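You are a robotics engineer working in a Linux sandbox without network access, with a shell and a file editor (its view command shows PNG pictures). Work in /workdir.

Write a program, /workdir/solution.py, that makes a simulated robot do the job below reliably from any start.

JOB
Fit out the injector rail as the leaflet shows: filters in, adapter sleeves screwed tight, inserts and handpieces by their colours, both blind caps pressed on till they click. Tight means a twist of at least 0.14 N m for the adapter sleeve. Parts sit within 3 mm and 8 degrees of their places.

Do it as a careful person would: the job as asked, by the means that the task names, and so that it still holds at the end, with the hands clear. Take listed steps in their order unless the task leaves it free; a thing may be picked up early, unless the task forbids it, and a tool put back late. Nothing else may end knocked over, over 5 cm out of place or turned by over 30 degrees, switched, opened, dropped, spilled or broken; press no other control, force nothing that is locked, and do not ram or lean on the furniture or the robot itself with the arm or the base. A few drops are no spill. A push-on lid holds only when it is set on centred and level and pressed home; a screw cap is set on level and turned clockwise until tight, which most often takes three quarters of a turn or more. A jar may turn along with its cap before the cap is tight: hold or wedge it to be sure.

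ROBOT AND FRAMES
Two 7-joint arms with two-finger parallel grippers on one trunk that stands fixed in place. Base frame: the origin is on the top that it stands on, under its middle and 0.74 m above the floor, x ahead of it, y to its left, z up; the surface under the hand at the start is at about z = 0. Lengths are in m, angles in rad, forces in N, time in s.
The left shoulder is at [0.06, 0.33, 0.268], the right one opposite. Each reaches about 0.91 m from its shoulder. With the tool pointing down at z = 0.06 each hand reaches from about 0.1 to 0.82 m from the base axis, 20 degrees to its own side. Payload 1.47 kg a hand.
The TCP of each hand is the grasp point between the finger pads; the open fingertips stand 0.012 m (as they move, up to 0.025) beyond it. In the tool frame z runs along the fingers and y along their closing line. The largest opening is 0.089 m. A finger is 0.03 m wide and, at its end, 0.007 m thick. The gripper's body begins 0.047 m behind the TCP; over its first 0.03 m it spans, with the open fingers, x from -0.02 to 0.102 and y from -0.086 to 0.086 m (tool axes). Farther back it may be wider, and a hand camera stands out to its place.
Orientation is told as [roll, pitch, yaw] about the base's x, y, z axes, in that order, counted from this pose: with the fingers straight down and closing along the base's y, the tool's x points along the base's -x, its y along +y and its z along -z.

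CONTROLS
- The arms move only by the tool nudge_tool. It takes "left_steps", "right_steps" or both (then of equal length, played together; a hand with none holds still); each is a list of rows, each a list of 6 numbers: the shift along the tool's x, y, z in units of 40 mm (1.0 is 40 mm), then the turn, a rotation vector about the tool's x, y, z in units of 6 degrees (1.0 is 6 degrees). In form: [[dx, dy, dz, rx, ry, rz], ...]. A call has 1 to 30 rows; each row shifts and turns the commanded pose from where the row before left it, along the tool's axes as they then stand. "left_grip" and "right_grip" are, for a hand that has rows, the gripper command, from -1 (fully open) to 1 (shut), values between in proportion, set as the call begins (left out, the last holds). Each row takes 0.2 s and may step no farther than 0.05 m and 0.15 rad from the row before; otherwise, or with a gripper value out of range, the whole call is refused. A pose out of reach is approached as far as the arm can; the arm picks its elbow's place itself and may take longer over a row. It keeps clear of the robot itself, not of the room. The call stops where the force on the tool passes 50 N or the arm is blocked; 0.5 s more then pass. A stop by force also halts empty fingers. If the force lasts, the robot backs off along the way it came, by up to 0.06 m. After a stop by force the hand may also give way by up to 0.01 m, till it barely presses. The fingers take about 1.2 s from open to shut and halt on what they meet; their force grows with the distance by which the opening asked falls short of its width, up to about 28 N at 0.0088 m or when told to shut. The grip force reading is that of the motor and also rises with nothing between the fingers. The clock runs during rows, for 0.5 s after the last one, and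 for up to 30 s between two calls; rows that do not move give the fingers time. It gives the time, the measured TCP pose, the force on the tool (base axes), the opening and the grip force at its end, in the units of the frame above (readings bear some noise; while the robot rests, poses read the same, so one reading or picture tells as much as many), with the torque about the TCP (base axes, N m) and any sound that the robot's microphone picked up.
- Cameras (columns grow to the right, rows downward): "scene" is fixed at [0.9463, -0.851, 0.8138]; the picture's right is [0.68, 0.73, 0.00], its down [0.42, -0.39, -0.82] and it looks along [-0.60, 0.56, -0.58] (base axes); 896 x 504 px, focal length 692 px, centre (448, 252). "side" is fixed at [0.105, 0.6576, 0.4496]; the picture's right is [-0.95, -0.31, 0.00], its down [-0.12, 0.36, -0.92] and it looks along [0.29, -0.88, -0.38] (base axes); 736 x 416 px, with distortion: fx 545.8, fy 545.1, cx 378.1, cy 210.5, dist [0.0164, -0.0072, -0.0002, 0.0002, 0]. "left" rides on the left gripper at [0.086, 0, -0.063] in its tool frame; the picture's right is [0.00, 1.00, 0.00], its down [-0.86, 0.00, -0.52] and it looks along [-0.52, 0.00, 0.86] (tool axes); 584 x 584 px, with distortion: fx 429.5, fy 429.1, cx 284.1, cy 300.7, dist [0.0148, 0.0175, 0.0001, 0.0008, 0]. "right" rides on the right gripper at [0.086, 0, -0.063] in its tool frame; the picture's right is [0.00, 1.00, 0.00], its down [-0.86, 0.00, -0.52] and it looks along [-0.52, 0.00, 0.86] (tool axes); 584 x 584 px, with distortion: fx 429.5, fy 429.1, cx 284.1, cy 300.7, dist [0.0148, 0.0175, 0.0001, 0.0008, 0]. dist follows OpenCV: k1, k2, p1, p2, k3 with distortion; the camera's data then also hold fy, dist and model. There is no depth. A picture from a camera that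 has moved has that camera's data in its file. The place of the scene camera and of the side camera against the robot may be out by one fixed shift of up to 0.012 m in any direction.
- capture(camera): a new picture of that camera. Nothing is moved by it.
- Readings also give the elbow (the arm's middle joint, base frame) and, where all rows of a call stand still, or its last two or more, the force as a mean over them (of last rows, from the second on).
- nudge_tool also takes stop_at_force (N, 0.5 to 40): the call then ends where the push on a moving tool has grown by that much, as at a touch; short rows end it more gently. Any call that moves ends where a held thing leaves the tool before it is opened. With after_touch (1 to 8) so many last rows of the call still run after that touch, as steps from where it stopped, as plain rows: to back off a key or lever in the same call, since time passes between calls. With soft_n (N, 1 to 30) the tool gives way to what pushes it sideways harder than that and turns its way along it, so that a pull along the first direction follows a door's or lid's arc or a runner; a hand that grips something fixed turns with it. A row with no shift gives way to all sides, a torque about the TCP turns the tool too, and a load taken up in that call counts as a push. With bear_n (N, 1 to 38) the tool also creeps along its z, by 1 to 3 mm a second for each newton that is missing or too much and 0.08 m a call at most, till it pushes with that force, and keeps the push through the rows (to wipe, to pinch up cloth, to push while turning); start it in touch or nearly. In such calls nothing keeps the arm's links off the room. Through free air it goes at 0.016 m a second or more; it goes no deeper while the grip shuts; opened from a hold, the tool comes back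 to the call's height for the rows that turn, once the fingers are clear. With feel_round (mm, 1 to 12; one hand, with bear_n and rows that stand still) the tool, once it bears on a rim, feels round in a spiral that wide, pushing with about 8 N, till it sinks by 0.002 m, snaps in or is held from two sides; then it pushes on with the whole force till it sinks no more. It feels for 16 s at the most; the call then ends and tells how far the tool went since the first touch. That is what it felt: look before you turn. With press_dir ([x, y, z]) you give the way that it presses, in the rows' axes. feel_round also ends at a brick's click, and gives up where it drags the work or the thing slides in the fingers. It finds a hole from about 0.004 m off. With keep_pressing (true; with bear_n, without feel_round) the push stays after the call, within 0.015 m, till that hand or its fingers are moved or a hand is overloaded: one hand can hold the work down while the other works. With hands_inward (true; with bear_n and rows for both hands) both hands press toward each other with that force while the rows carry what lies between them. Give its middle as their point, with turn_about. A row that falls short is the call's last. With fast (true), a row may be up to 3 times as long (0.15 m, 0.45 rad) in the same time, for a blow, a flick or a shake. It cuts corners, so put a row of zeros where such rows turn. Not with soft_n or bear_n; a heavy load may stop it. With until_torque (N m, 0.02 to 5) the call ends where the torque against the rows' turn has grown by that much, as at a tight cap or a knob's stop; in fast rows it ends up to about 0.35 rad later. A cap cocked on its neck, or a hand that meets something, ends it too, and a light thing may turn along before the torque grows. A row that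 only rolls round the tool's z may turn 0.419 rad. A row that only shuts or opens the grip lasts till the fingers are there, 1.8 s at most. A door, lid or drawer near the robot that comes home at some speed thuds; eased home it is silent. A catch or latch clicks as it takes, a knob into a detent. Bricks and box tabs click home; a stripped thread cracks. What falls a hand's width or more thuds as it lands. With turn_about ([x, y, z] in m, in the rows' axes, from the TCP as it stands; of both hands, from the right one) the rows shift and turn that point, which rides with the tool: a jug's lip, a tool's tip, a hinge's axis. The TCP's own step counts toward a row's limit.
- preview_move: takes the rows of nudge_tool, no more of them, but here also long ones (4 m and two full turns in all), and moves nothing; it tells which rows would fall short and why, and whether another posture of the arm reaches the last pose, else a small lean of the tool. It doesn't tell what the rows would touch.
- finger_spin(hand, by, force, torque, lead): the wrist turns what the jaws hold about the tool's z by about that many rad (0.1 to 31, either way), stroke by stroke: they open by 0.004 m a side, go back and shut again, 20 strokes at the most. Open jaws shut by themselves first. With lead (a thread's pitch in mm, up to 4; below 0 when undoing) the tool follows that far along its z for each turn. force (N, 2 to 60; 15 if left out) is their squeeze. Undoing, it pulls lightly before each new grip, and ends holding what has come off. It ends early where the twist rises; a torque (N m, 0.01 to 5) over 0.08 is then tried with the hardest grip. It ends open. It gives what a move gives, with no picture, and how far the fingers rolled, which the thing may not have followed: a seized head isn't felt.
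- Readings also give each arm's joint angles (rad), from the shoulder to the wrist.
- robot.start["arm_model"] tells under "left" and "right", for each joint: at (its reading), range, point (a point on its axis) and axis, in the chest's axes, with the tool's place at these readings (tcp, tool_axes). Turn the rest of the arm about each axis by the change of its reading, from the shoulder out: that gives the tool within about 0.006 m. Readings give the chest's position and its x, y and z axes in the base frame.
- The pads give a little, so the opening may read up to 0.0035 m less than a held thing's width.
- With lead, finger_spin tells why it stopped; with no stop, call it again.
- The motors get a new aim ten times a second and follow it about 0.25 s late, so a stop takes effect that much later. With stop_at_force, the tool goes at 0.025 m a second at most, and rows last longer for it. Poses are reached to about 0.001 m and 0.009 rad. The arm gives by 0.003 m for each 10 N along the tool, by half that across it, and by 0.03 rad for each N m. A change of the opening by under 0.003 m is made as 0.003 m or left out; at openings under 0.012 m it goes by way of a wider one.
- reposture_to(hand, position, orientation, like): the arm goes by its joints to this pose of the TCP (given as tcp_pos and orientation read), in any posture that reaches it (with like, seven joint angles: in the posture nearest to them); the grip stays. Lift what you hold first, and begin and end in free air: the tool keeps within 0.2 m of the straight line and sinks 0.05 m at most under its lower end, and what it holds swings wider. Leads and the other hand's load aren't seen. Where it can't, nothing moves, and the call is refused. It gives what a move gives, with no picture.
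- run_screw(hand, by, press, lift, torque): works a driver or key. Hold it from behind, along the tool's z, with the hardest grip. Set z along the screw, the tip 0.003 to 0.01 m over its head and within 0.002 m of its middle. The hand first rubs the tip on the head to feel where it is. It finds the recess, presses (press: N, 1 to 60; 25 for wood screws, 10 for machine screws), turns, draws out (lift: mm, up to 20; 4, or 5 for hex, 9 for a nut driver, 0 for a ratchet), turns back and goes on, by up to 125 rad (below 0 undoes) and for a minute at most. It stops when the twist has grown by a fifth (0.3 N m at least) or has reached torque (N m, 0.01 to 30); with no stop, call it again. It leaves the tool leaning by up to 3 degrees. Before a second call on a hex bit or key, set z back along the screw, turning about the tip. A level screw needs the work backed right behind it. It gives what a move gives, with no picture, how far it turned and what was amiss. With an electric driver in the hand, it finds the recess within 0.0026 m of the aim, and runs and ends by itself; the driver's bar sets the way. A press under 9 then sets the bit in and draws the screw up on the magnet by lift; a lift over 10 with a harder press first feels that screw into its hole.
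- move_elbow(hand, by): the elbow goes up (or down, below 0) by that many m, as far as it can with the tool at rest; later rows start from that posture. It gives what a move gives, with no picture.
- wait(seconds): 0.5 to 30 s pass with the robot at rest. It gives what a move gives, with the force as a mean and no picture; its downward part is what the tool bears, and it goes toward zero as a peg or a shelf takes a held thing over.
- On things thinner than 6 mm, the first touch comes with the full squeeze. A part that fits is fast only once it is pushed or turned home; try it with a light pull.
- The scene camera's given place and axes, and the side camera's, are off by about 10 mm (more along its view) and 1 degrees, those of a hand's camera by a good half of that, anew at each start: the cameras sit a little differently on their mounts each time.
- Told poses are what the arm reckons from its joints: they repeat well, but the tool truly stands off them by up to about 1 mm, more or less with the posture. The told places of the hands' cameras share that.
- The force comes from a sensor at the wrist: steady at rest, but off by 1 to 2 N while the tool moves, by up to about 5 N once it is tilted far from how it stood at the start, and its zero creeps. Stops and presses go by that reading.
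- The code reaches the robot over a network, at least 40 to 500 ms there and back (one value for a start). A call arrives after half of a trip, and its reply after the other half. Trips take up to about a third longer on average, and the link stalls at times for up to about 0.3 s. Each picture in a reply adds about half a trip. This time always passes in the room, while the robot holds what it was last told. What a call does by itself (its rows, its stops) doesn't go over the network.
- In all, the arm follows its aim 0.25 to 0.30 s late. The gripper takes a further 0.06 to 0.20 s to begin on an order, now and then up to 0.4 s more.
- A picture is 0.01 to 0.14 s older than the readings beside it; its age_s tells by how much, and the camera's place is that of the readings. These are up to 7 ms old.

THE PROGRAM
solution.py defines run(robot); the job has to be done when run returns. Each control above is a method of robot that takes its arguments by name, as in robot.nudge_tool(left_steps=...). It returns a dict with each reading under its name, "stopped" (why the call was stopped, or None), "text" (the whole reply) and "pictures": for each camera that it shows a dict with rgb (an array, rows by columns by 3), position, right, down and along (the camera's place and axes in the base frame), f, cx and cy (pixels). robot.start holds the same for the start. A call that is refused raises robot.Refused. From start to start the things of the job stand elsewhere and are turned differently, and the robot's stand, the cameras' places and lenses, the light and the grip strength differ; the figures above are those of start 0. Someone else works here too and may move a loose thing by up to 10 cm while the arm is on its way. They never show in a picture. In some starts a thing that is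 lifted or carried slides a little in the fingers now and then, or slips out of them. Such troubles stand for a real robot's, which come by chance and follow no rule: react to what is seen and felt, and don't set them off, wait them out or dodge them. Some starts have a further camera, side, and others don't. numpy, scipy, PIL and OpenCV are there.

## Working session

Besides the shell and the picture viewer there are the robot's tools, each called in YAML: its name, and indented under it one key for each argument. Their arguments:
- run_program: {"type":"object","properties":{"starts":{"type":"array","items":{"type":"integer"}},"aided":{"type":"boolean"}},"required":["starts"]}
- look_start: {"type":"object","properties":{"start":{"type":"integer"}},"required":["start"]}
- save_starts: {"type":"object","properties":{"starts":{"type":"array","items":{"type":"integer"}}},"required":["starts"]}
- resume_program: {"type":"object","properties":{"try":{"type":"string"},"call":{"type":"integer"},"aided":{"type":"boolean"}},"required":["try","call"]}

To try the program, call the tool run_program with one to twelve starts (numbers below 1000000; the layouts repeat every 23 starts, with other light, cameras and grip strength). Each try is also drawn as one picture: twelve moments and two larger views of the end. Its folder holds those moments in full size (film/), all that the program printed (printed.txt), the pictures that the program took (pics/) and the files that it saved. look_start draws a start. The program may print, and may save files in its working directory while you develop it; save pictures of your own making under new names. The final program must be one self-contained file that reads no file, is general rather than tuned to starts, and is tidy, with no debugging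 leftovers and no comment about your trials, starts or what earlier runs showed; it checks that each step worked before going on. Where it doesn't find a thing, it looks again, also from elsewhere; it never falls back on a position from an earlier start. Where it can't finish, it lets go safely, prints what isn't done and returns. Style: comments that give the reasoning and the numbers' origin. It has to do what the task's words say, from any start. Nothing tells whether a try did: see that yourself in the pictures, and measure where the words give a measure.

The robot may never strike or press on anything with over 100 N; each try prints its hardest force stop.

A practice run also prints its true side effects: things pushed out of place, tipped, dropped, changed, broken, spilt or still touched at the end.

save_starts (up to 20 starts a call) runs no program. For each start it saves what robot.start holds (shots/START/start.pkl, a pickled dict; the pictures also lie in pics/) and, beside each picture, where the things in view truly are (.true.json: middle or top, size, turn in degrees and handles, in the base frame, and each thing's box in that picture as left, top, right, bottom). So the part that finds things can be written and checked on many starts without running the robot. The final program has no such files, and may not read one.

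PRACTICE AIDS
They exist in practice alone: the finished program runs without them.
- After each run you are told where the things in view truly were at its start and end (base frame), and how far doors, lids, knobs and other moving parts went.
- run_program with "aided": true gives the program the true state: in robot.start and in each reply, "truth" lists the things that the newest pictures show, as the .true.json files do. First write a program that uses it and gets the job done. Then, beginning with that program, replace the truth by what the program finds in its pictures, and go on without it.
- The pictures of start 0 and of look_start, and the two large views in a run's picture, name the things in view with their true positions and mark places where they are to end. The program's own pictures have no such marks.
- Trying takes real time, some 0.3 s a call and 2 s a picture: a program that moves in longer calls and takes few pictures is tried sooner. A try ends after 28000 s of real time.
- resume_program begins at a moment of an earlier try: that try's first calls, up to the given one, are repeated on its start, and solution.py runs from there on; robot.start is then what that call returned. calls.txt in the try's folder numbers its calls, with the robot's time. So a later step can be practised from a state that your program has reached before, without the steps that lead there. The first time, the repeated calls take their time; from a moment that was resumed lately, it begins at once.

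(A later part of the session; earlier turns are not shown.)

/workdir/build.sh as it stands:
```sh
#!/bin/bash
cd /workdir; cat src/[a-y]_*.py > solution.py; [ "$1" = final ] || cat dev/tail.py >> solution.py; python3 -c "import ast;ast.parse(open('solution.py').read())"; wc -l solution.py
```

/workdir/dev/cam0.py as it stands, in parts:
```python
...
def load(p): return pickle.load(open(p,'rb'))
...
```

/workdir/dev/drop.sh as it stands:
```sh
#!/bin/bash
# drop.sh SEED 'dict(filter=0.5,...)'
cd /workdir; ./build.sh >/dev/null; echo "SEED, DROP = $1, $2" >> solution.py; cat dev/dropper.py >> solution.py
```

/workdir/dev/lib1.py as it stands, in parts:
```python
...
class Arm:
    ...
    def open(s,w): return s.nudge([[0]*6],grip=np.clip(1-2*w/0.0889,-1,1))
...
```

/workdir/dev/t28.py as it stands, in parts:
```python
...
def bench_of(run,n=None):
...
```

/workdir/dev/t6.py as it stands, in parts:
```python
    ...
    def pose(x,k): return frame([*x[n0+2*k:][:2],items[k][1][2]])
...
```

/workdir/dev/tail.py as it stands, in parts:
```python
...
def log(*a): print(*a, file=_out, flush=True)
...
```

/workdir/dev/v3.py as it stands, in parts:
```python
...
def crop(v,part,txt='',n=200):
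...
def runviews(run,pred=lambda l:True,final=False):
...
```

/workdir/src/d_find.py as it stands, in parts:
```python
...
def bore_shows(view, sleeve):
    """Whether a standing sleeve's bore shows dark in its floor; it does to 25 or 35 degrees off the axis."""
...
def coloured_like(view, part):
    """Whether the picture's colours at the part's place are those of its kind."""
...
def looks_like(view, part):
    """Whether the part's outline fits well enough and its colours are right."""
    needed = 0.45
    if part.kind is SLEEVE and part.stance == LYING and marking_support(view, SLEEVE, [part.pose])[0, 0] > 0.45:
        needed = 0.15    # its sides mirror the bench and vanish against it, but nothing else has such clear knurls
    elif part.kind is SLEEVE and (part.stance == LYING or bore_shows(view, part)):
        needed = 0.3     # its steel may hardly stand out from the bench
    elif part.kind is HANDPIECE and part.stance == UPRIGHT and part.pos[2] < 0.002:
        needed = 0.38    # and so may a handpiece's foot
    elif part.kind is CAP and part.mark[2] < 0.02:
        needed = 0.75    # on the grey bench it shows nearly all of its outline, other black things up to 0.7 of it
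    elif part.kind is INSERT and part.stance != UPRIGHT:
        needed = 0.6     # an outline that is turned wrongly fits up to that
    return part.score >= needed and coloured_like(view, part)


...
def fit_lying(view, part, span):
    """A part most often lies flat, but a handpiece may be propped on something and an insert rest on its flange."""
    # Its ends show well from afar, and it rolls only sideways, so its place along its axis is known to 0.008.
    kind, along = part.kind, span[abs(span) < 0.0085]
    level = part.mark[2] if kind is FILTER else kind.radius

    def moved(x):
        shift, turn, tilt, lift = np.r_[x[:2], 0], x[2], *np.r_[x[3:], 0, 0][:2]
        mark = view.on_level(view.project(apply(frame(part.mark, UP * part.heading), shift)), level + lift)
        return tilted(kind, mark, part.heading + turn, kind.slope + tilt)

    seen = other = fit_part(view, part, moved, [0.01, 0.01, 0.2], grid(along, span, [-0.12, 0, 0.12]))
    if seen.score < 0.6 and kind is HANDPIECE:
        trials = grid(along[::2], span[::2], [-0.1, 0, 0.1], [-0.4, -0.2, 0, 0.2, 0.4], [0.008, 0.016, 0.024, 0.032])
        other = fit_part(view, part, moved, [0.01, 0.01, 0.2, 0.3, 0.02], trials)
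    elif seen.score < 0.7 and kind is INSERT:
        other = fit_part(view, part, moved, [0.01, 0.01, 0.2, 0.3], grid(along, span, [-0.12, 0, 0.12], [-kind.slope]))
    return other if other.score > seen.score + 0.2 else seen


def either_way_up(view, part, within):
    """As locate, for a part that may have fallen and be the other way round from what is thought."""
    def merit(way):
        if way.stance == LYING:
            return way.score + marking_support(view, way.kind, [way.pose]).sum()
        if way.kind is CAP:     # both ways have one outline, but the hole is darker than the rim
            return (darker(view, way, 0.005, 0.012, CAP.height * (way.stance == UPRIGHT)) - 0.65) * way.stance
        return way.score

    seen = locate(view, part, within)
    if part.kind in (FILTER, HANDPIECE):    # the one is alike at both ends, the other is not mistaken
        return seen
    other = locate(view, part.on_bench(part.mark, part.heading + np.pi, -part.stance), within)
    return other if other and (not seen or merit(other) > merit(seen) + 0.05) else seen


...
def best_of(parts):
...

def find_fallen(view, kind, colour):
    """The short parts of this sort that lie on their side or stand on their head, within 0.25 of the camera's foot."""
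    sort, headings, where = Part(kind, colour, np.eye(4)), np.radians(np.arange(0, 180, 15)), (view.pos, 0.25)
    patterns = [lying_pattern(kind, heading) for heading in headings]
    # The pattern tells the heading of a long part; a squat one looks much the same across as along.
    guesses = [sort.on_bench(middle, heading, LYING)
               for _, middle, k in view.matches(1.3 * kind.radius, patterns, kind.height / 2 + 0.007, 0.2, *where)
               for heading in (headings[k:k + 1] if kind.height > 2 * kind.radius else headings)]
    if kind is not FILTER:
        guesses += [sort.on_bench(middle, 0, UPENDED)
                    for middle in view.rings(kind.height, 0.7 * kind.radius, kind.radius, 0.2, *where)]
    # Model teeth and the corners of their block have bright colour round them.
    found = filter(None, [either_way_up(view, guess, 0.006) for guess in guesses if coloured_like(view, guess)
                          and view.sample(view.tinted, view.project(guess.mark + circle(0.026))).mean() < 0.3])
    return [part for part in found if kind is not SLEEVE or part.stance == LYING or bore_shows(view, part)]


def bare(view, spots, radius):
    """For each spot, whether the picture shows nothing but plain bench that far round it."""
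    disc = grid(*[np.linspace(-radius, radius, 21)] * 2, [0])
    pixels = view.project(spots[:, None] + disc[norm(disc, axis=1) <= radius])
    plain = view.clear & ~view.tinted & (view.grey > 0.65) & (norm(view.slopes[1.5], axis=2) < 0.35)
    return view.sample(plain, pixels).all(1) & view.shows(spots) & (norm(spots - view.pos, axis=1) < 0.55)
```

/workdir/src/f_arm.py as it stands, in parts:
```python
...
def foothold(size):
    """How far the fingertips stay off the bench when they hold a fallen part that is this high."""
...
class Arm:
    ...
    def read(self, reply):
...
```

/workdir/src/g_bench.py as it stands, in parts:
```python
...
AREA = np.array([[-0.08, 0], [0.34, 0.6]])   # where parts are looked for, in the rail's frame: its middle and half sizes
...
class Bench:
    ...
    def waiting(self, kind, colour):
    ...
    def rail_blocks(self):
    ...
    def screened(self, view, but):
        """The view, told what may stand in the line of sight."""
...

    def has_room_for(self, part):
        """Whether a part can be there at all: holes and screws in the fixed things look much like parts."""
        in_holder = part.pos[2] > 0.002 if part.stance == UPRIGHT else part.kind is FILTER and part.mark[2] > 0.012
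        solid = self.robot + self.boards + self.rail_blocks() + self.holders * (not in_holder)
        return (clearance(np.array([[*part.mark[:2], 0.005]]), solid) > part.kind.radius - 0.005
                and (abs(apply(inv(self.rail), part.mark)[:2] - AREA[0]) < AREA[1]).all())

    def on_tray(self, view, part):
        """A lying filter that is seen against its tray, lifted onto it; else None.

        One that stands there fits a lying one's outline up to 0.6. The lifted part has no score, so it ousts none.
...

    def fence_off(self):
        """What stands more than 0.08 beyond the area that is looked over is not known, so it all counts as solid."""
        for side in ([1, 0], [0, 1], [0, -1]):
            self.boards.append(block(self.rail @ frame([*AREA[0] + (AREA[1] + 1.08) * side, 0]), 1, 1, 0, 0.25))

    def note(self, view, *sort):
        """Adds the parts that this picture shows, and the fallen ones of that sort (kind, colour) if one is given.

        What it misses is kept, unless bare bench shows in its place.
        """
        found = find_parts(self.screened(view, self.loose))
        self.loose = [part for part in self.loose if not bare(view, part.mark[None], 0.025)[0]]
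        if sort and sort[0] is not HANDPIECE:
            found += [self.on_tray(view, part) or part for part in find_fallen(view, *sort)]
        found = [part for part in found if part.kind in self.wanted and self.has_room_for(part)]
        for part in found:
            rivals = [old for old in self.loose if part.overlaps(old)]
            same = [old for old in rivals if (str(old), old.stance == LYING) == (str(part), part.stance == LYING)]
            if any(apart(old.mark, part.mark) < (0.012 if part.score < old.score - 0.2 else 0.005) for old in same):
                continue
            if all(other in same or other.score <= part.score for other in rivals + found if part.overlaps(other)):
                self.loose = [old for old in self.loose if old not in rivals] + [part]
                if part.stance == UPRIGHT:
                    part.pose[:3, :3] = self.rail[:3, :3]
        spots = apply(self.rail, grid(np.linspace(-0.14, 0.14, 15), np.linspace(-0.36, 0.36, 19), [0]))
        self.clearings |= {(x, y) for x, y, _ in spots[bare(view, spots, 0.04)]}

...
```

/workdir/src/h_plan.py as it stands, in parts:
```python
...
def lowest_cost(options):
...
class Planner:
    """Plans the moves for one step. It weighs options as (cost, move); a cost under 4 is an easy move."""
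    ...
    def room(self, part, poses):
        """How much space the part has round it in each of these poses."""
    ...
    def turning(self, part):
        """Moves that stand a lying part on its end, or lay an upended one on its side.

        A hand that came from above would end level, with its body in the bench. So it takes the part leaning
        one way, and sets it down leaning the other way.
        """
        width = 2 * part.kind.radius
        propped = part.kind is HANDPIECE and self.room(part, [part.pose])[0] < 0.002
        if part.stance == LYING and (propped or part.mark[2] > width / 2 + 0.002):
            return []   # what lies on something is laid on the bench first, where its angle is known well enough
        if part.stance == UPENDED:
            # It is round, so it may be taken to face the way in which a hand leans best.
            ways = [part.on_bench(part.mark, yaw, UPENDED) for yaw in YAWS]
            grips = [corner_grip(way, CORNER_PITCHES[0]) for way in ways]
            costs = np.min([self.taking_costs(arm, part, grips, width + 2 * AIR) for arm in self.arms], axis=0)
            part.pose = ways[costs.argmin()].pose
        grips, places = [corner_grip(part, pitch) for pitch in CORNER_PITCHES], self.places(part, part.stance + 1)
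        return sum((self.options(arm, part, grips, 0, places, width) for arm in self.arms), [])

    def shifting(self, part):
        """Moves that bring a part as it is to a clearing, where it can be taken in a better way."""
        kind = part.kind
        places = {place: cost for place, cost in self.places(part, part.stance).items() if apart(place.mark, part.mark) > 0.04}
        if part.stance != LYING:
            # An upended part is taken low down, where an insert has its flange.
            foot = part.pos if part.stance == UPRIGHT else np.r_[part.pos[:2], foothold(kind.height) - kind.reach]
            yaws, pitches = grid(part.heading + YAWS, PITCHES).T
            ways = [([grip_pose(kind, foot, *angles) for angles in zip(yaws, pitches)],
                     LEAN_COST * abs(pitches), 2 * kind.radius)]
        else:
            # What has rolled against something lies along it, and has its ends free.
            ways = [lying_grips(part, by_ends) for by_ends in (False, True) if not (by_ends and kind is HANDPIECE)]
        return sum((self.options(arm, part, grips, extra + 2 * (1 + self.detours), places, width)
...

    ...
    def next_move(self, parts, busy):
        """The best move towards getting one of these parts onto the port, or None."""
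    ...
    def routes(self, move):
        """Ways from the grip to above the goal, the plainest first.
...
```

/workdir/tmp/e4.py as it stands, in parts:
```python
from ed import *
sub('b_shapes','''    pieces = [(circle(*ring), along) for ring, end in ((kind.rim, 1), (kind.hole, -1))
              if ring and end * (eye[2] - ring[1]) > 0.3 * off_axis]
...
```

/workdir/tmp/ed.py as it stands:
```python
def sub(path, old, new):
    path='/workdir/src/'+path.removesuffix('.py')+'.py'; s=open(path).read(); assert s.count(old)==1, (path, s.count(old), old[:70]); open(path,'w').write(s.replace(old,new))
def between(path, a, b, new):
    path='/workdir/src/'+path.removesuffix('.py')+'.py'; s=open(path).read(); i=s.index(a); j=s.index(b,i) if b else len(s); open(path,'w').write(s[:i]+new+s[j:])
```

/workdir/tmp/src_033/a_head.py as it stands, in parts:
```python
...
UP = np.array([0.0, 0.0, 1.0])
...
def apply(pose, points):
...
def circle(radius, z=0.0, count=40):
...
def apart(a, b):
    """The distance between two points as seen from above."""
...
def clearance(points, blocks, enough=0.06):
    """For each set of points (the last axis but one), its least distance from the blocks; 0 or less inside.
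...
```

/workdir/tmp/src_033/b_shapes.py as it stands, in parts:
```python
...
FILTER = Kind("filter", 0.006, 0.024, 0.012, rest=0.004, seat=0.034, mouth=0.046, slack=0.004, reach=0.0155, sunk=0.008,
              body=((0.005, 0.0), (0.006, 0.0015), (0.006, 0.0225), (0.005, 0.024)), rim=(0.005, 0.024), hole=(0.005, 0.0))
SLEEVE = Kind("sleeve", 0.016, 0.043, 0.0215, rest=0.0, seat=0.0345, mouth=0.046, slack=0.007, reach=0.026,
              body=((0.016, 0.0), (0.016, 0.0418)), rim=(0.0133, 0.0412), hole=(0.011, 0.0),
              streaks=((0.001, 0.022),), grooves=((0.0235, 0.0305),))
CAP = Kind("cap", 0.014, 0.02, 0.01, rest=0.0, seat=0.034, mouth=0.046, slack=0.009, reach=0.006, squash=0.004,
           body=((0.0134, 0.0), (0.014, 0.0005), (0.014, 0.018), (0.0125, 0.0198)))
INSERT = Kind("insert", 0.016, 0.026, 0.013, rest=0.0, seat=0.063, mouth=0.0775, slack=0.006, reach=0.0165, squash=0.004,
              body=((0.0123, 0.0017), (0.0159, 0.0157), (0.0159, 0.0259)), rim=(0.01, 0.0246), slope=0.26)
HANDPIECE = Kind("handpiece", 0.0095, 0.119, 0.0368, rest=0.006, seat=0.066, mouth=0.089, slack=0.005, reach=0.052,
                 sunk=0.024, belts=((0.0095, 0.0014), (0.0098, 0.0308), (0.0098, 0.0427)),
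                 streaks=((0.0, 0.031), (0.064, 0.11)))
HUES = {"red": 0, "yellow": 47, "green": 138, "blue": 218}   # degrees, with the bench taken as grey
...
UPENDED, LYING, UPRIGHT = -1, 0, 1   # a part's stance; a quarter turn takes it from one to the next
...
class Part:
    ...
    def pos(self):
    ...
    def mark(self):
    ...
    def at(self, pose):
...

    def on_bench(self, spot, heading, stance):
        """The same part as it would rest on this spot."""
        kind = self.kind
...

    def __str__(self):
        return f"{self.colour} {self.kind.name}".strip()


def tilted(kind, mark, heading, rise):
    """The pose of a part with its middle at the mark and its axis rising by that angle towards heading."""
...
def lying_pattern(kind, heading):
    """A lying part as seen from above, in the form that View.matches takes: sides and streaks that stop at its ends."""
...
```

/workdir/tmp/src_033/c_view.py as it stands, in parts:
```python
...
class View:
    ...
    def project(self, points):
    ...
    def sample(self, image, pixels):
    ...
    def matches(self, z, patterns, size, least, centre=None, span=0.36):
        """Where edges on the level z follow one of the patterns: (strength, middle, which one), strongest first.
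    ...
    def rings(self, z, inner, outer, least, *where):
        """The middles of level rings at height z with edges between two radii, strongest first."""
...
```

View /workdir/tmp/m0.png

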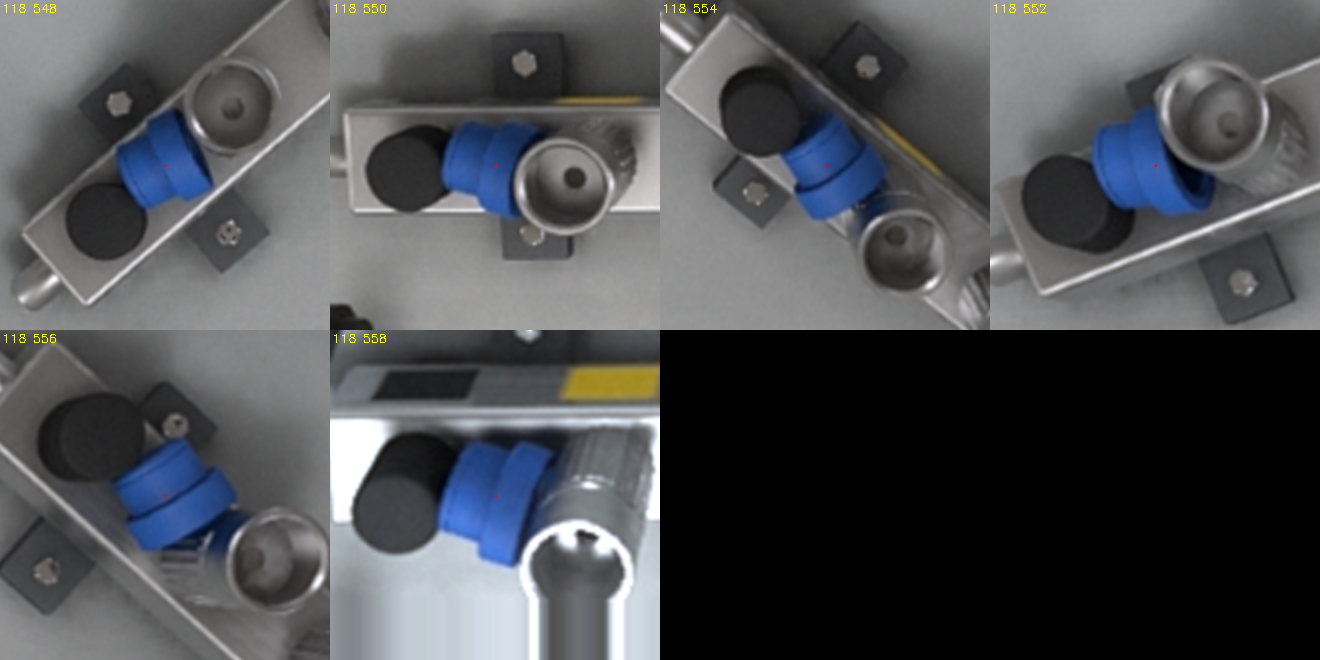

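```bash
cd /workdir/tmp && cp -r ../src src_034 && cat > e3.py <<'EOF'
from ed import *
import re,glob
between('b_shapes','''    def on_bench(self''','''    def __str__''','''    def resting(self, spot, heading, stance, floor=0.0):
        """The same part as it would rest on this spot: on the bench, or on something that is floor high."""
        kind = self.kind
        z = {UPENDED: kind.height - kind.middle, LYING: kind.radius, UPRIGHT: kind.middle}[stance]
        return self.at(tilted(kind, [*spot[:2], floor + z], heading, stance * np.pi / 2))

    @property
    def floor(self):
        """The height of what it rests on."""
        return self.mark[2] - self.resting(self.mark, 0, self.stance).mark[2]

''')
for f in glob.glob('/workdir/src/*.py'):
    s=open(f).read(); open(f,'w').write(s.replace('.on_bench(','.resting('))
sub('d_find','''    level = part.mark[2] if kind is FILTER else kind.radius
''','''    level = kind.radius if kind is HANDPIECE else part.mark[2]
''')
sub('d_find','''part.heading + np.pi, -part.stance), within)''','''part.heading + np.pi, -part.stance, part.floor), within)''')
sub('d_find','''    if part.kind is SLEEVE and part.stance == LYING and marking_support''','''    if part.kind is not HANDPIECE and 0.01 < part.floor < 0.033:
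        needed = 0.7     # it has come down on a holder or on the rail, which have many edges of their own
    elif part.kind is SLEEVE and part.stance == LYING and marking_support''')
between('d_find','def find_fallen','def bare','''def find_fallen(view, kind, colour, floor, possible):
    """The short parts of this sort that have come down at that height, within 0.25 of the camera's foot."""
    sort, headings, where = Part(kind, colour, np.eye(4)), np.radians(np.arange(0, 180, 15)), (view.pos, 0.25)
    patterns = [lying_pattern(kind, heading) for heading in headings]
    # The pattern tells the heading of a long part; a squat one looks much the same across as along.
    guesses = [sort.resting(middle, heading, LYING, floor)
               for _, middle, k in view.matches(floor + 1.3 * kind.radius, patterns, kind.height / 2 + 0.007, 0.2, *where)
               for heading in (headings[k:k + 1] if kind.height > 2 * kind.radius else headings)]
    if kind is not FILTER:
        guesses += [sort.resting(middle, 0, UPENDED, floor)
                    for middle in view.rings(floor + kind.height, 0.7 * kind.radius, kind.radius, 0.2, *where)]
    # Model teeth and the corners of their block have bright colour round them.
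    guesses = [guess for guess in filter(possible, guesses) if coloured_like(view, guess)
               and view.sample(view.tinted, view.project(guess.mark + circle(0.026))).mean() < 0.3]
    found = filter(None, [either_way_up(view, guess, 0.006) for guess in guesses])
    return [part for part in found if kind is not SLEEVE or part.stance == LYING or bore_shows(view, part)]


''')
between('g_bench','    def has_room_for','    def fence_off','''    def has_room_for(self, part):
        """Whether a part can be there at all: holes and screws in the fixed things look much like parts."""
        foot, in_holder = np.array([[*part.mark[:2], part.floor]]), part.stance == UPRIGHT and 0.002 < part.floor < 0.01
        solid = self.robot + self.boards + self.rail_blocks() + self.holders * (not in_holder)
        # Only a handpiece is long enough to lean on something that is not right under it.
        borne = part.floor < 0.01 or part.kind is HANDPIECE or clearance(foot - UP * 0.002, solid) <= 0
        return (borne and clearance(foot + UP * 0.008, solid) > part.kind.radius - 0.005
                and (abs(apply(inv(self.rail), part.mark)[:2] - AREA[0]) < AREA[1]).all())

''')
sub('g_bench','''            found += [self.on_tray(view, part) or part for part in find_fallen(view, *sort)]
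''','''            for floor in (0, 0.012, 0.031):     # the bench, the tray, and the stand or the rail
                found += find_fallen(view, *sort, floor, self.has_room_for)
''')
sub('h_plan','''        propped = part.kind is HANDPIECE and self.room(part, [part.pose])[0] < 0.002
        if part.stance == LYING and (propped or part.mark[2] > width / 2 + 0.002):
            return []   # what lies on something is laid on the bench first, where its angle is known well enough
''','''        if part.floor > 0.002 or part.kind is HANDPIECE and self.room(part, [part.pose])[0] < 0.002:
            return []   # what rests on something is first brought to the bench, where its angle is known well enough
''')
sub('h_plan','''            foot = part.pos if part.stance == UPRIGHT else np.r_[part.pos[:2], foothold(kind.height) - kind.reach]
''','''            foot = np.r_[part.pos[:2], part.floor + (part.stance == UPENDED) * (foothold(kind.height) - kind.reach)]
''')
EOF
python3 e3.py && cd ../dev && cat > t82.py <<'EOF'
from t28 import *
import time
fmt=lambda p:f'<{p} {np.round(p.mark,4)} {p.score:.2f} {p.stance} h{np.degrees(p.heading):.0f} t{np.degrees(np.arcsin(np.clip(p.pose[2,2],-1,1))):.0f}>'
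J,B=bench_of('034_start118',11)
B.loose=[p for p in B.loose if str(p)!='blue insert']
V,G=runviews('034_start118',lambda l:540<l['n']<562 and 'look_from' in l['who'])
for v in V:
    B.screened(v,B.loose)
    for fl in (0,0.012,0.031):
        t=time.time(); F=find_fallen(v,INSERT,'blue',fl,B.has_room_for)
        print(v.n,fl,len(F),[(fmt(p),B.has_room_for(p)) for p in sorted(F,key=lambda p:-p.score)[:2]],round(time.time()-t,1))
B.note(V[0],INSERT,'blue')
P=Planner(J.arms,B,2); ly=B.waiting(INSERT,'blue'); print([fmt(p) for p in ly])
t=time.time(); m=P.next_move(ly,J.arms[0]); print(time.time()-t, m.arm.side, fmt(m.target), m.grip, m.width, lowest_cost(P.shifting(ly[0])))
print(len(list(islice(P.routes(m),3))))
EOF
python3 t82.py
```

```text
548 0 0 [] 2.2
548 0.012 0 [] 1.7
548 0.031 0 [] 7.3
550 0 0 [] 2.1
550 0.012 0 [] 1.4
550 0.031 1 [('<blue insert [ 0.254  -0.2619  0.047 ] 0.71 0 h-0 t8>', np.True_)] 6.9
552 0 0 [] 1.7
552 0.012 0 [] 1.9
552 0.031 2 [('<blue insert [ 0.2611 -0.2628  0.047 ] 0.74 0 h72 t15>', np.True_), ('<blue insert [ 0.2609 -0.2627  0.047 ] 0.71 0 h70 t15>', np.True_)] 6.9
554 0 0 [] 1.8
554 0.012 0 [] 1.4
554 0.031 1 [('<blue insert [ 0.2624 -0.2591  0.047 ] 0.71 0 h78 t15>', np.True_)] 6.5
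556 0 0 [] 1.4
556 0.012 0 [] 1.6
556 0.031 2 [('<blue insert [ 0.2612 -0.2607  0.047 ] 0.82 0 h76 t9>', np.True_), ('<blue insert [ 0.2609 -0.2619  0.047 ] 0.80 0 h77 t3>', np.True_)] 7.0
558 0 0 [] 1.9
558 0.012 0 [] 1.2
558 0.031 0 [] 1.2
[]Traceback (most recent call last):
  File "/workdir/dev/t82.py", line 14, in <module>
    t=time.time(); m=P.next_move(ly,J.arms[0]); print(time.time()-t, m.arm.side, fmt(m.target), m.grip, m.width, lowest_cost(P.shifting(ly[0])))
                                                                     ^^^^^
AttributeError: 'NoneType' object has no attribute 'arm'
```

```bash
cd /workdir/dev && cat > t83.py <<'EOF'
from t28 import *
fmt=lambda p:f'<{np.round(p.mark,4)} {p.score:.2f} {p.stance} h{np.degrees(p.heading):.0f} t{np.degrees(np.arcsin(np.clip(p.pose[2,2],-1,1))):.0f}>'
J,B=bench_of('034_start118',11)
B.loose=[p for p in B.loose if str(p)!='blue insert']
V,G=runviews('034_start118',lambda l:540<l['n']<558 and 'look_from' in l['who'])
ims=[]; kind=INSERT; floor=0.031; sort=Part(INSERT,'blue',np.eye(4)); headings=np.radians(np.arange(0,180,15))
for v in V:
    B.screened(v,B.loose)
    ms=[(round(s,2),np.round(m,4),k) for s,m,k in v.matches(floor+1.3*kind.radius,[lying_pattern(kind,h) for h in headings],kind.height/2+0.007,0.2,v.pos,0.25) if apart(m,np.array([0.262,-0.261]))<0.03]
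    F=[fit_lying(v,sort.resting([0.262,-0.261],h,LYING,floor),np.linspace(-0.006,0.006,11)) for h in np.radians(np.arange(0,360,15))]
    F.sort(key=lambda p:-p.score); print(v.n,ms,[fmt(p) for p in F[:4]])
    ims+=[crop(v,p,f'{v.n} {p.score:.2f}',250) for p in F[:1]]
cv2.imwrite('/workdir/tmp/m0.png',np.hstack(ims))
EOF
python3 t83.py
```

```text
548 [(0.48, array([ 0.2631, -0.2629,  0.0518]), np.int64(5)), (0.47, array([ 0.2642, -0.2318,  0.0518]), np.int64(0)), (0.35, array([ 0.2344, -0.2545,  0.0518]), np.int64(0))] ['<[ 0.2631 -0.2617  0.047 ] 0.71 0 h-102 t-2>', '<[ 0.2623 -0.2629  0.047 ] 0.70 0 h80 t8>', '<[ 0.2637 -0.2622  0.047 ] 0.63 0 h-102 t1>', '<[ 0.2622 -0.26    0.047 ] 0.51 0 h75 t15>']
550 [(0.47, array([ 0.2699, -0.2374,  0.0518]), np.int64(10)), (0.43, array([ 0.2592, -0.2631,  0.0518]), np.int64(4)), (0.41, array([ 0.2636, -0.2881,  0.0518]), np.int64(2)), (0.24, array([ 0.2829, -0.2632,  0.0518]), np.int64(8))] ['<[ 0.2628 -0.2626  0.047 ] 0.63 0 h77 t15>', '<[ 0.2615 -0.2606  0.047 ] 0.58 0 h65 t15>', '<[ 0.2571 -0.2616  0.047 ] 0.57 0 h-12 t-5>', '<[ 0.2551 -0.2621  0.047 ] 0.54 0 h0 t15>']
552 [(0.42, array([ 0.2556, -0.2385,  0.0518]), np.int64(3)), (0.4, array([ 0.2678, -0.2899,  0.0518]), np.int64(8)), (0.39, array([ 0.264 , -0.2671,  0.0518]), np.int64(6))] ['<[ 0.2611 -0.2628  0.047 ] 0.74 0 h72 t15>', '<[ 0.261  -0.2627  0.047 ] 0.70 0 h71 t15>', '<[ 0.2612 -0.263   0.047 ] 0.68 0 h75 t15>', '<[ 0.2643 -0.2601  0.047 ] 0.58 0 h159 t15>']
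554 [(0.39, array([ 0.2647, -0.2611,  0.0518]), np.int64(11)), (0.37, array([ 0.2578, -0.2728,  0.0518]), np.int64(0))] ['<[ 0.2622 -0.259   0.047 ] 0.69 0 h75 t15>', '<[ 0.2624 -0.2591  0.047 ] 0.69 0 h78 t15>', '<[ 0.2623 -0.2591  0.047 ] 0.67 0 h77 t15>', '<[ 0.2651 -0.2586  0.047 ] 0.62 0 h158 t3>']
556 [(0.39, array([ 0.2637, -0.261 ,  0.0518]), np.int64(5)), (0.26, array([ 0.266 , -0.2469,  0.0518]), np.int64(5))] ['<[ 0.2609 -0.2619  0.047 ] 0.77 0 h77 t3>', '<[ 0.2614 -0.2594  0.047 ] 0.61 0 h78 t2>', '<[ 0.2609 -0.2603  0.047 ] 0.55 0 h70 t15>', '<[ 0.2613 -0.2565  0.047 ] 0.52 0 h175 t15>']
```

View /workdir/tmp/m0.png

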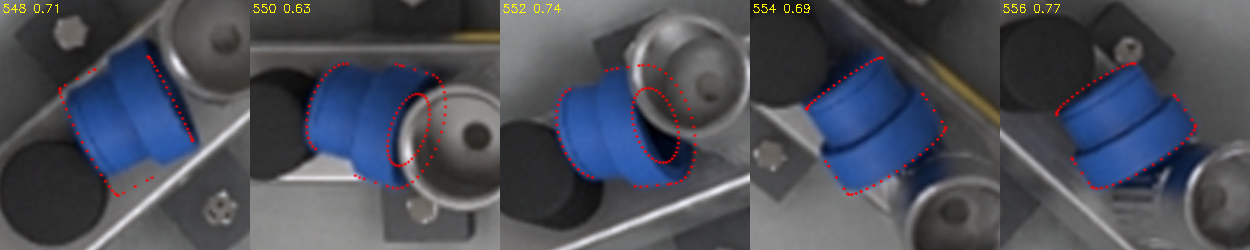

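```bash
cd /workdir/tmp && python3 - <<'EOF'
from ed import *
sub('d_find','''    if part.kind is not HANDPIECE and 0.01 < part.floor < 0.033:''','''    if not part.colour and 0.01 < part.floor < 0.033:''')
EOF
cd ../dev && cat > t84.py <<'EOF'
from t28 import *
fmt=lambda p:f'<{p} {np.round(p.mark,3)} {p.score:.2f} {p.stance}>'
for run in sys.argv[1:]:
    G=load(f'/workdir/runs/{run}/log.pkl')
    ns=[l['n'] for l in G['views'] if 'search' in l['who']]
    calls=sorted((s['call'],k) for k,s in G['snaps'].items())
    by={}
    for n in ns: by.setdefault([k for c,k in calls if c<n][-1],[]).append(n)
    for k,ns in by.items():
        J,B=bench_of(run,k); V,_=runviews(run,lambda l:l['n'] in ns[:4])
        for v in V:
            B.screened(v,B.loose); t=time.time(); out=[]
            for sort in [(FILTER,''),(SLEEVE,''),(CAP,'')]+[(INSERT,c) for c in HUES]:
                for fl in (0.012,0.031):
                    F=[p for p in find_fallen(v,*sort,fl,B.has_room_for) if B.has_room_for(p)]
                    if F: out.append(fmt(best_of(F)))
            print(run,k,v.n,round(time.time()-t),*out,flush=True)
EOF
(timeout 560 python3 t84.py 034_start118 033_start126 > ../tmp/a.txt 2>&1 &) ; timeout 560 python3 t84.py 033_start122 033_start128 > ../tmp/b.txt 2>&1; cat ../tmp/a.txt ../tmp/b.txt
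```

```text
034_start118 2 115 20
034_start118 5 257 17
034_start118 8 398 30
034_start118 11 548 35 <blue insert [ 0.263 -0.262  0.047] 0.69 0>
034_start118 11 550 25 <blue insert [ 0.254 -0.262  0.047] 0.71 0>
034_start118 11 552 28 <blue insert [ 0.261 -0.263  0.047] 0.74 0>
034_start118 11 554 26 <blue insert [ 0.262 -0.259  0.047] 0.71 0>
034_start118 13 643 22
034_start118 13 645 26 <blue insert [ 0.261 -0.262  0.047] 0.74 0>
034_start118 13 647 25 <blue insert [ 0.262 -0.266  0.044] 0.60 -1>
034_start118 13 649 29 <blue insert [ 0.262 -0.259  0.047] 0.67 0>
034_start118 15 745 31 <blue insert [ 0.261 -0.262  0.047] 0.73 0>
033_start126 4 151 18
033_start126 8 299 23
033_start126 13 527 24
033_start126 14 657 26
033_start122 0 77 21 <filter [0.39  0.1   0.018] 0.84 0>
033_start122 0 79 19 <filter [0.389 0.1   0.018] 0.89 0>
033_start122 0 82 18 <filter [0.391 0.101 0.018] 0.85 0>
033_start122 0 84 27
033_start122 1 129 21 <filter [0.388 0.1   0.018] 0.86 0>
033_start122 1 131 19
033_start122 1 133 24 <filter [0.389 0.099 0.018] 0.88 0>
033_start122 1 135 21
033_start122 2 185 22 <filter [0.388 0.1   0.018] 0.86 0>
033_start122 2 187 20
033_start122 2 189 25 <filter [0.389 0.099 0.018] 0.91 0>
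033_start122 2 191 23
033_start122 3 237 24 <filter [0.389 0.1   0.018] 0.88 0>
033_start122 3 239 21
033_start122 3 241 24 <filter [0.389 0.1   0.018] 0.90 0>
033_start122 3 243 24
033_start122 4 356 20 <filter [0.389 0.1   0.018] 0.94 0>
033_start122 5 414 23 <filter [0.391 0.101 0.018] 0.84 0>
033_start122 6 497 30 <filter [0.389 0.1   0.018] 0.89 0>
033_start122 7 545 24
033_start122 9 693 25
033_start122 10 816 26
033_start122 10 828 27 <filter [0.389 0.099 0.018] 0.91 0>
033_start122 10 830 26 <filter [0.389 0.1   0.018] 0.91 0>
```

```bash
cd /workdir && pkill -f t84.py; dev/drop.sh 11 'dict(filter=0.25,sleeve=0.3,cap=0.4,insert=0.25,handpiece=0.25)'
```

```text
(no output)
```

run_program:
  starts: [118,129,130,131]

```text
start 118: the program ran to its end; ended at 2578 s after 919 calls; force stops 0; side effects: none; picture: runs/035_start118/film.png
truly, at the start (base frame, m): ceramic filter middle [0.395, 0.201, 0.016], turned -90.0 degrees; red insert middle [0.299, -0.383, 0.013], turned -89.0 degrees; red-banded handpiece middle [0.382, -0.389, 0.063], turned -180.0 degrees; ceramic filter middle [0.395, 0.157, 0.016], turned -90.0 degrees; blue insert middle [0.233, -0.336, 0.013], turned -114.0 degrees; blue-banded handpiece middle [0.382, -0.493, 0.066], turned -180.0 degrees; ceramic filter middle [0.395, 0.113, 0.016], turned -90.0 degrees; green insert middle [0.2, -0.396, 0.013], turned -80.0 degrees; green-banded handpiece middle [0.385, -0.337, 0.066], turned -180.0 degrees; ceramic filter middle [0.395, 0.069, 0.016], turned -90.0 degrees; yellow insert middle [0.24, -0.485, 0.013], turned -51.0 degrees; yellow-banded handpiece middle [0.382, -0.441, 0.06], turned -180.0 degrees; adapter sleeve middle [0.185, 0.144, 0.022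], turned -96.0 degrees; adapter sleeve middle [0.247, 0.107, 0.022], turned -82.0 degrees; adapter sleeve middle [0.355, -0.011, 0.022], turned -78.0 degrees; adapter sleeve middle [0.313, 0.213, 0.022], turned -73.0 degrees
truly, at the end (base frame, m): ceramic filter middle [0.265, -0.23, 0.046], turned -90.0 degrees; red insert middle [0.265, -0.049, 0.076], turned -129.0 degrees; red-banded handpiece middle [0.262, -0.049, 0.122], turned -178.0 degrees; ceramic filter middle [0.265, -0.05, 0.046], turned -90.0 degrees; blue insert middle [0.264, -0.11, 0.076], turned -74.0 degrees; blue-banded handpiece middle [0.261, -0.11, 0.125], turned 180.0 degrees; ceramic filter middle [0.265, -0.11, 0.046], turned -90.0 degrees; green insert middle [0.265, -0.17, 0.076], turned 0.0 degrees; green-banded handpiece middle [0.265, -0.171, 0.125], turned 180.0 degrees; ceramic filter middle [0.265, -0.17, 0.046], turned -90.0 degrees; yellow insert middle [0.265, -0.23, 0.076], turned -165.0 degrees; yellow-banded handpiece middle [0.262, -0.23, 0.119], turned 178.0 degrees; adapter sleeve middle [0.265, -0.23, 0.056], turned -55.0 degrees; adapter sleeve middle [0.265, -0.11, 0.056], turned -82.0 degrees; adapter sleeve middle [0.265, -0.05, 0.056], turned -77.0 degrees; adapter sleeve middle [0.265, -0.17, 0.056], turned -73.0 degrees
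DROP yellow insert call 401
yellow insert: it slipped out of the fingers
yellow insert: the right arm can't reach all of the way
yellow insert: it slipped out of the fingers
yellow insert: the fingers did not close on it
yellow insert: it slipped out of the fingers
yellow insert: the fingers did not close on it
yellow insert: the fingers did not close on it
yellow insert: the left arm did not get through: it fell short
yellow insert: it is not where it was
yellow insert: things have been moved
yellow insert: it is not where it was
DROP red handpiece call 715
red handpiece: it slipped out of the fingers
DROP yellow handpiece call 837
yellow handpiece: it slipped out of the fingers

start 129: the program ran to its end; ended at 2816 s after 1068 calls; force stops 0; side effects: none; picture: runs/035_start129/film.png
truly, at the start (base frame, m): ceramic filter middle [0.395, 0.201, 0.016], turned -90.0 degrees; red insert middle [0.321, -0.314, 0.013], turned -122.0 degrees; red-banded handpiece middle [0.382, -0.389, 0.063], turned -180.0 degrees; ceramic filter middle [0.395, 0.157, 0.016], turned -90.0 degrees; blue insert middle [0.312, -0.375, 0.013], turned -110.0 degrees; blue-banded handpiece middle [0.382, -0.493, 0.066], turned -180.0 degrees; ceramic filter middle [0.395, 0.113, 0.016], turned -90.0 degrees; green insert middle [0.253, -0.404, 0.013], turned -87.0 degrees; green-banded handpiece middle [0.385, -0.337, 0.066], turned -180.0 degrees; ceramic filter middle [0.395, 0.069, 0.016], turned -90.0 degrees; yellow insert middle [0.314, -0.465, 0.013], turned -88.0 degrees; yellow-banded handpiece middle [0.382, -0.441, 0.06], turned -180.0 degrees; adapter sleeve middle [0.158, -0.013, 0.022], turned -97.0 degrees; adapter sleeve middle [0.139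, 0.056, 0.022], turned -71.0 degrees; adapter sleeve middle [0.338, 0.059, 0.022], turned -116.0 degrees; adapter sleeve middle [0.222, 0.084, 0.022], turned -122.0 degrees
truly, at the end (base frame, m): ceramic filter middle [0.265, -0.171, 0.046], turned -90.0 degrees; red insert middle [0.265, -0.05, 0.076], turned 135.0 degrees; red-banded handpiece middle [0.261, -0.05, 0.122], turned -180.0 degrees; ceramic filter middle [0.266, -0.229, 0.046], turned 2.0 degrees; blue insert middle [0.265, -0.11, 0.076], turned 168.0 degrees; blue-banded handpiece middle [0.262, -0.11, 0.125], turned 173.0 degrees; ceramic filter middle [0.265, -0.11, 0.046], turned -89.0 degrees; green insert middle [0.265, -0.169, 0.076], turned -95.0 degrees; green-banded handpiece middle [0.265, -0.169, 0.125], turned -180.0 degrees; ceramic filter middle [0.265, -0.051, 0.046], turned -90.0 degrees; yellow insert middle [0.265, -0.23, 0.076], turned 76.0 degrees; yellow-banded handpiece middle [0.262, -0.23, 0.119], turned 180.0 degrees; adapter sleeve middle [0.265, -0.11, 0.056], turned -96.0 degrees; adapter sleeve middle [0.265, -0.17, 0.056], turned -53.0 degrees; adapter sleeve middle [0.265, -0.05, 0.056], turned -111.0 degrees; adapter sleeve middle [0.265, -0.23, 0.056], turned 125.0 degrees
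DROP filter call 101
filter: it slipped out of the fingers
filter: the fingers did not close on it
filter: things have been moved
filter: it is not where it was
DROP filter call 261
filter: it slipped out of the fingers
DROP sleeve call 418
sleeve: it slipped out of the fingers
DROP red insert call 605
red insert: it slipped out of the fingers
yellow insert: it slipped out of the fingers
yellow insert: it is not where it was
blue handpiece: it slipped out of the fingers
blue handpiece: it slipped out of the fingers

start 130: the program ran to its end; ended at 2207 s after 921 calls; force stops 0; side effects: none; picture: runs/035_start130/film.png
truly, at the start (base frame, m): ceramic filter middle [0.395, 0.201, 0.016], turned -90.0 degrees; red insert middle [0.298, -0.389, 0.013], turned -60.0 degrees; red-banded handpiece middle [0.382, -0.389, 0.063], turned -180.0 degrees; ceramic filter middle [0.395, 0.157, 0.016], turned -90.0 degrees; blue insert middle [0.193, -0.428, 0.013], turned -105.0 degrees; blue-banded handpiece middle [0.382, -0.493, 0.066], turned 180.0 degrees; ceramic filter middle [0.395, 0.113, 0.016], turned -90.0 degrees; green insert middle [0.309, -0.461, 0.013], turned -74.0 degrees; green-banded handpiece middle [0.385, -0.337, 0.066], turned -180.0 degrees; ceramic filter middle [0.395, 0.069, 0.016], turned -90.0 degrees; yellow insert middle [0.124, -0.472, 0.013], turned -111.0 degrees; yellow-banded handpiece middle [0.382, -0.441, 0.06], turned -180.0 degrees; adapter sleeve middle [0.145, 0.036, 0.022], turned -116.0 degrees; adapter sleeve middle [0.166, 0.14, 0.022], turned -81.0 degrees; adapter sleeve middle [0.329, 0.072, 0.022], turned -112.0 degrees; adapter sleeve middle [0.268, 0.16, 0.022], turned -101.0 degrees
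truly, at the end (base frame, m): ceramic filter middle [0.265, -0.17, 0.046], turned -90.0 degrees; red insert middle [0.265, -0.051, 0.076], turned -48.0 degrees; red-banded handpiece middle [0.262, -0.052, 0.122], turned -171.0 degrees; ceramic filter middle [0.265, -0.235, 0.052], turned -25.0 degrees; blue insert middle [0.265, -0.11, 0.076], turned -108.0 degrees; blue-banded handpiece middle [0.261, -0.111, 0.125], turned 180.0 degrees; ceramic filter middle [0.265, -0.049, 0.046], turned -90.0 degrees; green insert middle [0.265, -0.171, 0.076], turned -75.0 degrees; green-banded handpiece middle [0.265, -0.17, 0.125], turned -170.0 degrees; ceramic filter middle [0.265, -0.109, 0.046], turned -90.0 degrees; yellow insert middle [0.124, -0.472, 0.013], turned -111.0 degrees; yellow-banded handpiece middle [0.382, -0.441, 0.06], turned -180.0 degrees; adapter sleeve middle [0.265, -0.17, 0.056], turned 128.0 degrees; adapter sleeve middle [0.121, -0.255, 0.016], turned -97.0 degrees; adapter sleeve middle [0.265, -0.05, 0.056], turned -105.0 degrees; adapter sleeve middle [0.265, -0.11, 0.056], turned -99.0 degrees
here; nothing moved
sleeve: the left arm can't reach all of the way
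sleeve: the left arm can't get there: it found no way there; nothing moved
sleeve: the left arm can't get there: it found no way there; nothing moved
sleeve: the left arm can't reach all of the way
sleeve: the left arm can't get there: it found no way there; nothing moved
sleeve: the left arm can't get there: it found no way there; nothing moved
sleeve: the left arm can't reach all of the way
sleeve: the left arm can't reach all of the way
sleeve: the left arm can't get there: it found no way there; nothing moved
sleeve: the left arm can't reach all of the way
sleeve: the left arm can't get there: it found no way there; nothing moved
sleeve: the left arm can't reach all of the way
sleeve: the left arm can't get there: it found no way there; nothing moved
sleeve: the left arm can't get there: it found no way there; nothing moved
sleeve: the left arm can't reach all of the way
sleeve: the left arm can't get there: it found no way there; nothing moved
sleeve: the left arm can't get there: it found no way there; nothing moved
sleeve: the left arm can't reach all of the way
sleeve: the left arm can't get there: it found no way there; nothing moved
sleeve: the left arm can't reach all of the way
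sleeve: the left arm can't get there: it found no way there; nothing moved
sleeve: the left arm can't get there: it found no way there; nothing moved
sleeve: the left arm can't reach all of the way
sleeve: the left arm can't get there: it found no way there; nothing moved
sleeve: the left arm can't get there: it found no way there; nothing moved
sleeve: the left arm can't reach all of the way
sleeve: the left arm can't get there: it found no way there; nothing moved
sleeve: the left arm can't get there: it found no way there; nothing moved
sleeve: the left arm can't reach all of the way
sleeve: the left arm can't get there: it found no way there; nothing moved
sleeve: the left arm can't reach all of the way
sleeve: the left arm can't get there: it found no way there; nothing moved
sleeve: the left arm can't get there: it found no way there; nothing moved
sleeve: the left arm can't reach all of the way
sleeve: the left arm can't get there: it found no way there; nothing moved
sleeve: the left arm can't get there: it found no way there; nothing moved
sleeve: the left arm can't reach all of the way
Not done: the sleeve on port 5
Not done: the yellow insert on port 5
Not done: the yellow handpiece on port 5

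start 131: the program ran to its end; ended at 2749 s after 840 calls; force stops 0; side effects: none; picture: runs/035_start131/film.png
truly, at the start (base frame, m): ceramic filter middle [0.395, 0.201, 0.016], turned -90.0 degrees; red insert middle [0.301, -0.4, 0.013], turned -104.0 degrees; red-banded handpiece middle [0.382, -0.389, 0.063], turned -180.0 degrees; ceramic filter middle [0.395, 0.157, 0.016], turned -90.0 degrees; blue insert middle [0.187, -0.403, 0.013], turned -63.0 degrees; blue-banded handpiece middle [0.382, -0.493, 0.066], turned 180.0 degrees; ceramic filter middle [0.395, 0.113, 0.016], turned -90.0 degrees; green insert middle [0.229, -0.327, 0.013], turned -70.0 degrees; green-banded handpiece middle [0.385, -0.337, 0.066], turned -180.0 degrees; ceramic filter middle [0.395, 0.069, 0.016], turned -90.0 degrees; yellow insert middle [0.321, -0.339, 0.013], turned -94.0 degrees; yellow-banded handpiece middle [0.382, -0.441, 0.06], turned -180.0 degrees; adapter sleeve middle [0.363, -0.005, 0.022], turned -84.0 degrees; adapter sleeve middle [0.227, 0.051, 0.022], turned -97.0 degrees; adapter sleeve middle [0.305, 0.106, 0.022], turned -115.0 degrees; adapter sleeve middle [0.29, 0.199, 0.022], turned -62.0 degrees
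truly, at the end (base frame, m): ceramic filter middle [0.265, -0.23, 0.046], turned -90.0 degrees; red insert middle [0.491, -0.259, 0.013], turned -58.0 degrees; red-banded handpiece middle [0.382, -0.389, 0.063], turned -180.0 degrees; ceramic filter middle [0.265, -0.169, 0.046], turned -90.0 degrees; blue insert middle [0.265, -0.11, 0.076], turned -30.0 degrees; blue-banded handpiece middle [0.262, -0.11, 0.125], turned 180.0 degrees; ceramic filter middle [0.265, -0.049, 0.046], turned -90.0 degrees; green insert middle [0.143, -0.475, 0.015], turned -148.0 degrees; green-banded handpiece middle [0.385, -0.337, 0.066], turned -180.0 degrees; ceramic filter middle [0.265, -0.11, 0.046], turned -90.0 degrees; yellow insert middle [0.265, -0.23, 0.076], turned -88.0 degrees; yellow-banded handpiece middle [0.261, -0.23, 0.119], turned -180.0 degrees; adapter sleeve middle [0.265, -0.11, 0.056], turned -72.0 degrees; adapter sleeve middle [0.265, -0.23, 0.056], turned 66.0 degrees; adapter sleeve middle [0.265, -0.05, 0.056], turned -107.0 degrees; adapter sleeve middle [0.265, -0.17, 0.056], turned -62.0 degrees
DROP sleeve call 169
sleeve: it slipped out of the fingers
DROP cap call 352
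cap: it slipped out of the fingers
DROP red insert call 437
red insert: it slipped out of the fingers
blue insert: the right arm did not get through: stopped in row 1 (right hand): the held thing left the tool; the commanded pose is now the measured one
DROP green insert call 537
green insert: it slipped out of the fingers
green insert: the left arm can't reach all of the way
green insert: it is not where it was
DROP yellow handpiece call 756
yellow handpiece: it slipped out of the fingers
Not done: the red insert on port 2
Not done: the green insert on port 4
Not done: the red handpiece on port 2
Not done: the green handpiece on port 4
```

```bash
cd /workdir && head -12 runs/035_start130/printed.txt; cat dev/brief.sh dev/cut.sh; grep -n "DROP\| fit \|sits" runs/035_start130/out.txt | cut -c1-150 | head -30
```

```text
DROP filter call 101
filter: it slipped out of the fingers
filter: it is not where it was
DROP sleeve call 246
sleeve: it slipped out of the fingers
DROP sleeve call 303
sleeve: it slipped out of the fingers
sleeve: the left arm can't reach all of the way
sleeve: the left arm can't reach all of the way
sleeve: the left arm can't get there: it found no way there; nothing moved
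sleeve: the left arm can't reach all of the way
sleeve: the left arm can't get there: it found no way there; nothing moved
#!/bin/bash
# brief.sh run from to [width]: planning-level lines only
awk -v a=$2 -v b=$3 '$1 ~ /^[0-9]+$/ {n=$1} n>=a && n<=b && !(/preview/ && last~/preview/) && (last=$0) && /next_move|SETBACK|DROP|see_heading \(|preview|REFUSED|Traceback|note \+ \(</ {print n, $0}' /workdir/runs/$1/out.txt | grep -v "transfer SETBACK.*\(not where\|does not lie\|can't\)" | sed -E 's/ +/ /g; s/\[ /[/g; s/ \]/]/g; s/next_move.*-> Move/Move/; s/ 0\.00//g; s/([0-9]\.[0-9]{3})[0-9]/\1/g; s/ hover [0-9.]+//' | cut -c1-${4:-200}
#!/bin/bash
# cut.sh run from to : compact view of the log between two call numbers
awk -v a=$2 -v b=$3 '$1 ~ /^[0-9]+$/ {n=$1} n>=a && n<=b' /workdir/runs/$1/out.txt | sed -E 's/ +/ /g; s/\[ /[/g; s/ \]/]/g; s/r\[[^]]*\]//g; s/(fit|work)\///g; s/stop_at_force/saf/' | cut -c1-${4:-230}
87:     sits ( filter  1) -> True 0.2s
88:     fit ( filter  1) -> None 3.6s
116:     sits ( filter  2) -> True 0.2s
117:     fit ( filter  2) -> None 3.3s
136:DROP filter 2 [0.387  0.1018 0.1415]
181:     sits ( filter  3) -> True 0.2s
182:     fit ( filter  3) -> None 9.2s
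278:201 524s r sits/look_from/bring/park/reposture  [ 0.3    -0.5005  0.3597] w 0.0256 0.1 F [ 0.3  0.3 -0.3] q7 -0.6  
279:202 527s l sits/look_from/bring/reposture  [ 0.1755 -0.2751  0.34  ] w 0.0888 0.1 F [-0.4 -0.1 -0.6] q7 -1.2  
282:     sits ( filter  4) -> True 0.4s
283:     fit ( filter  4) -> None 67.9s
323:     sits ( sleeve  1) -> True 0.2s
324:     fit ( sleeve  1) -> None 4.6s
343:DROP sleeve 4 [ 0.1707 -0.002   0.1513]
402:     sits ( sleeve  2) -> True 0.2s
403:     fit ( sleeve  2) -> None 13.3s
423:DROP sleeve 15 [ 0.2517 -0.1049  0.1515]
545:     sits ( sleeve  3) -> True 0.2s
546:     fit ( sleeve  3) -> None 23.5s
849:     fit ( sleeve  4) -> None 132.7s
1148:     fit ( sleeve  4) -> None 132.9s
1183:     sits ( cap  0) -> True 0.2s
1184:     fit ( cap  0) -> None 2.7s
1226:     sits ( cap  5) -> True 0.2s
1227:     fit ( cap  5) -> None 4.2s
1270:     sits ( insert red 1) -> True 0.2s
1271:     fit ( insert red 1) -> None 3.1s
1314:     sits ( insert blue 2) -> True 0.2s
1315:     fit ( insert blue 2) -> None 2.8s
1359:     sits ( insert green 3) -> True 0.2s
```

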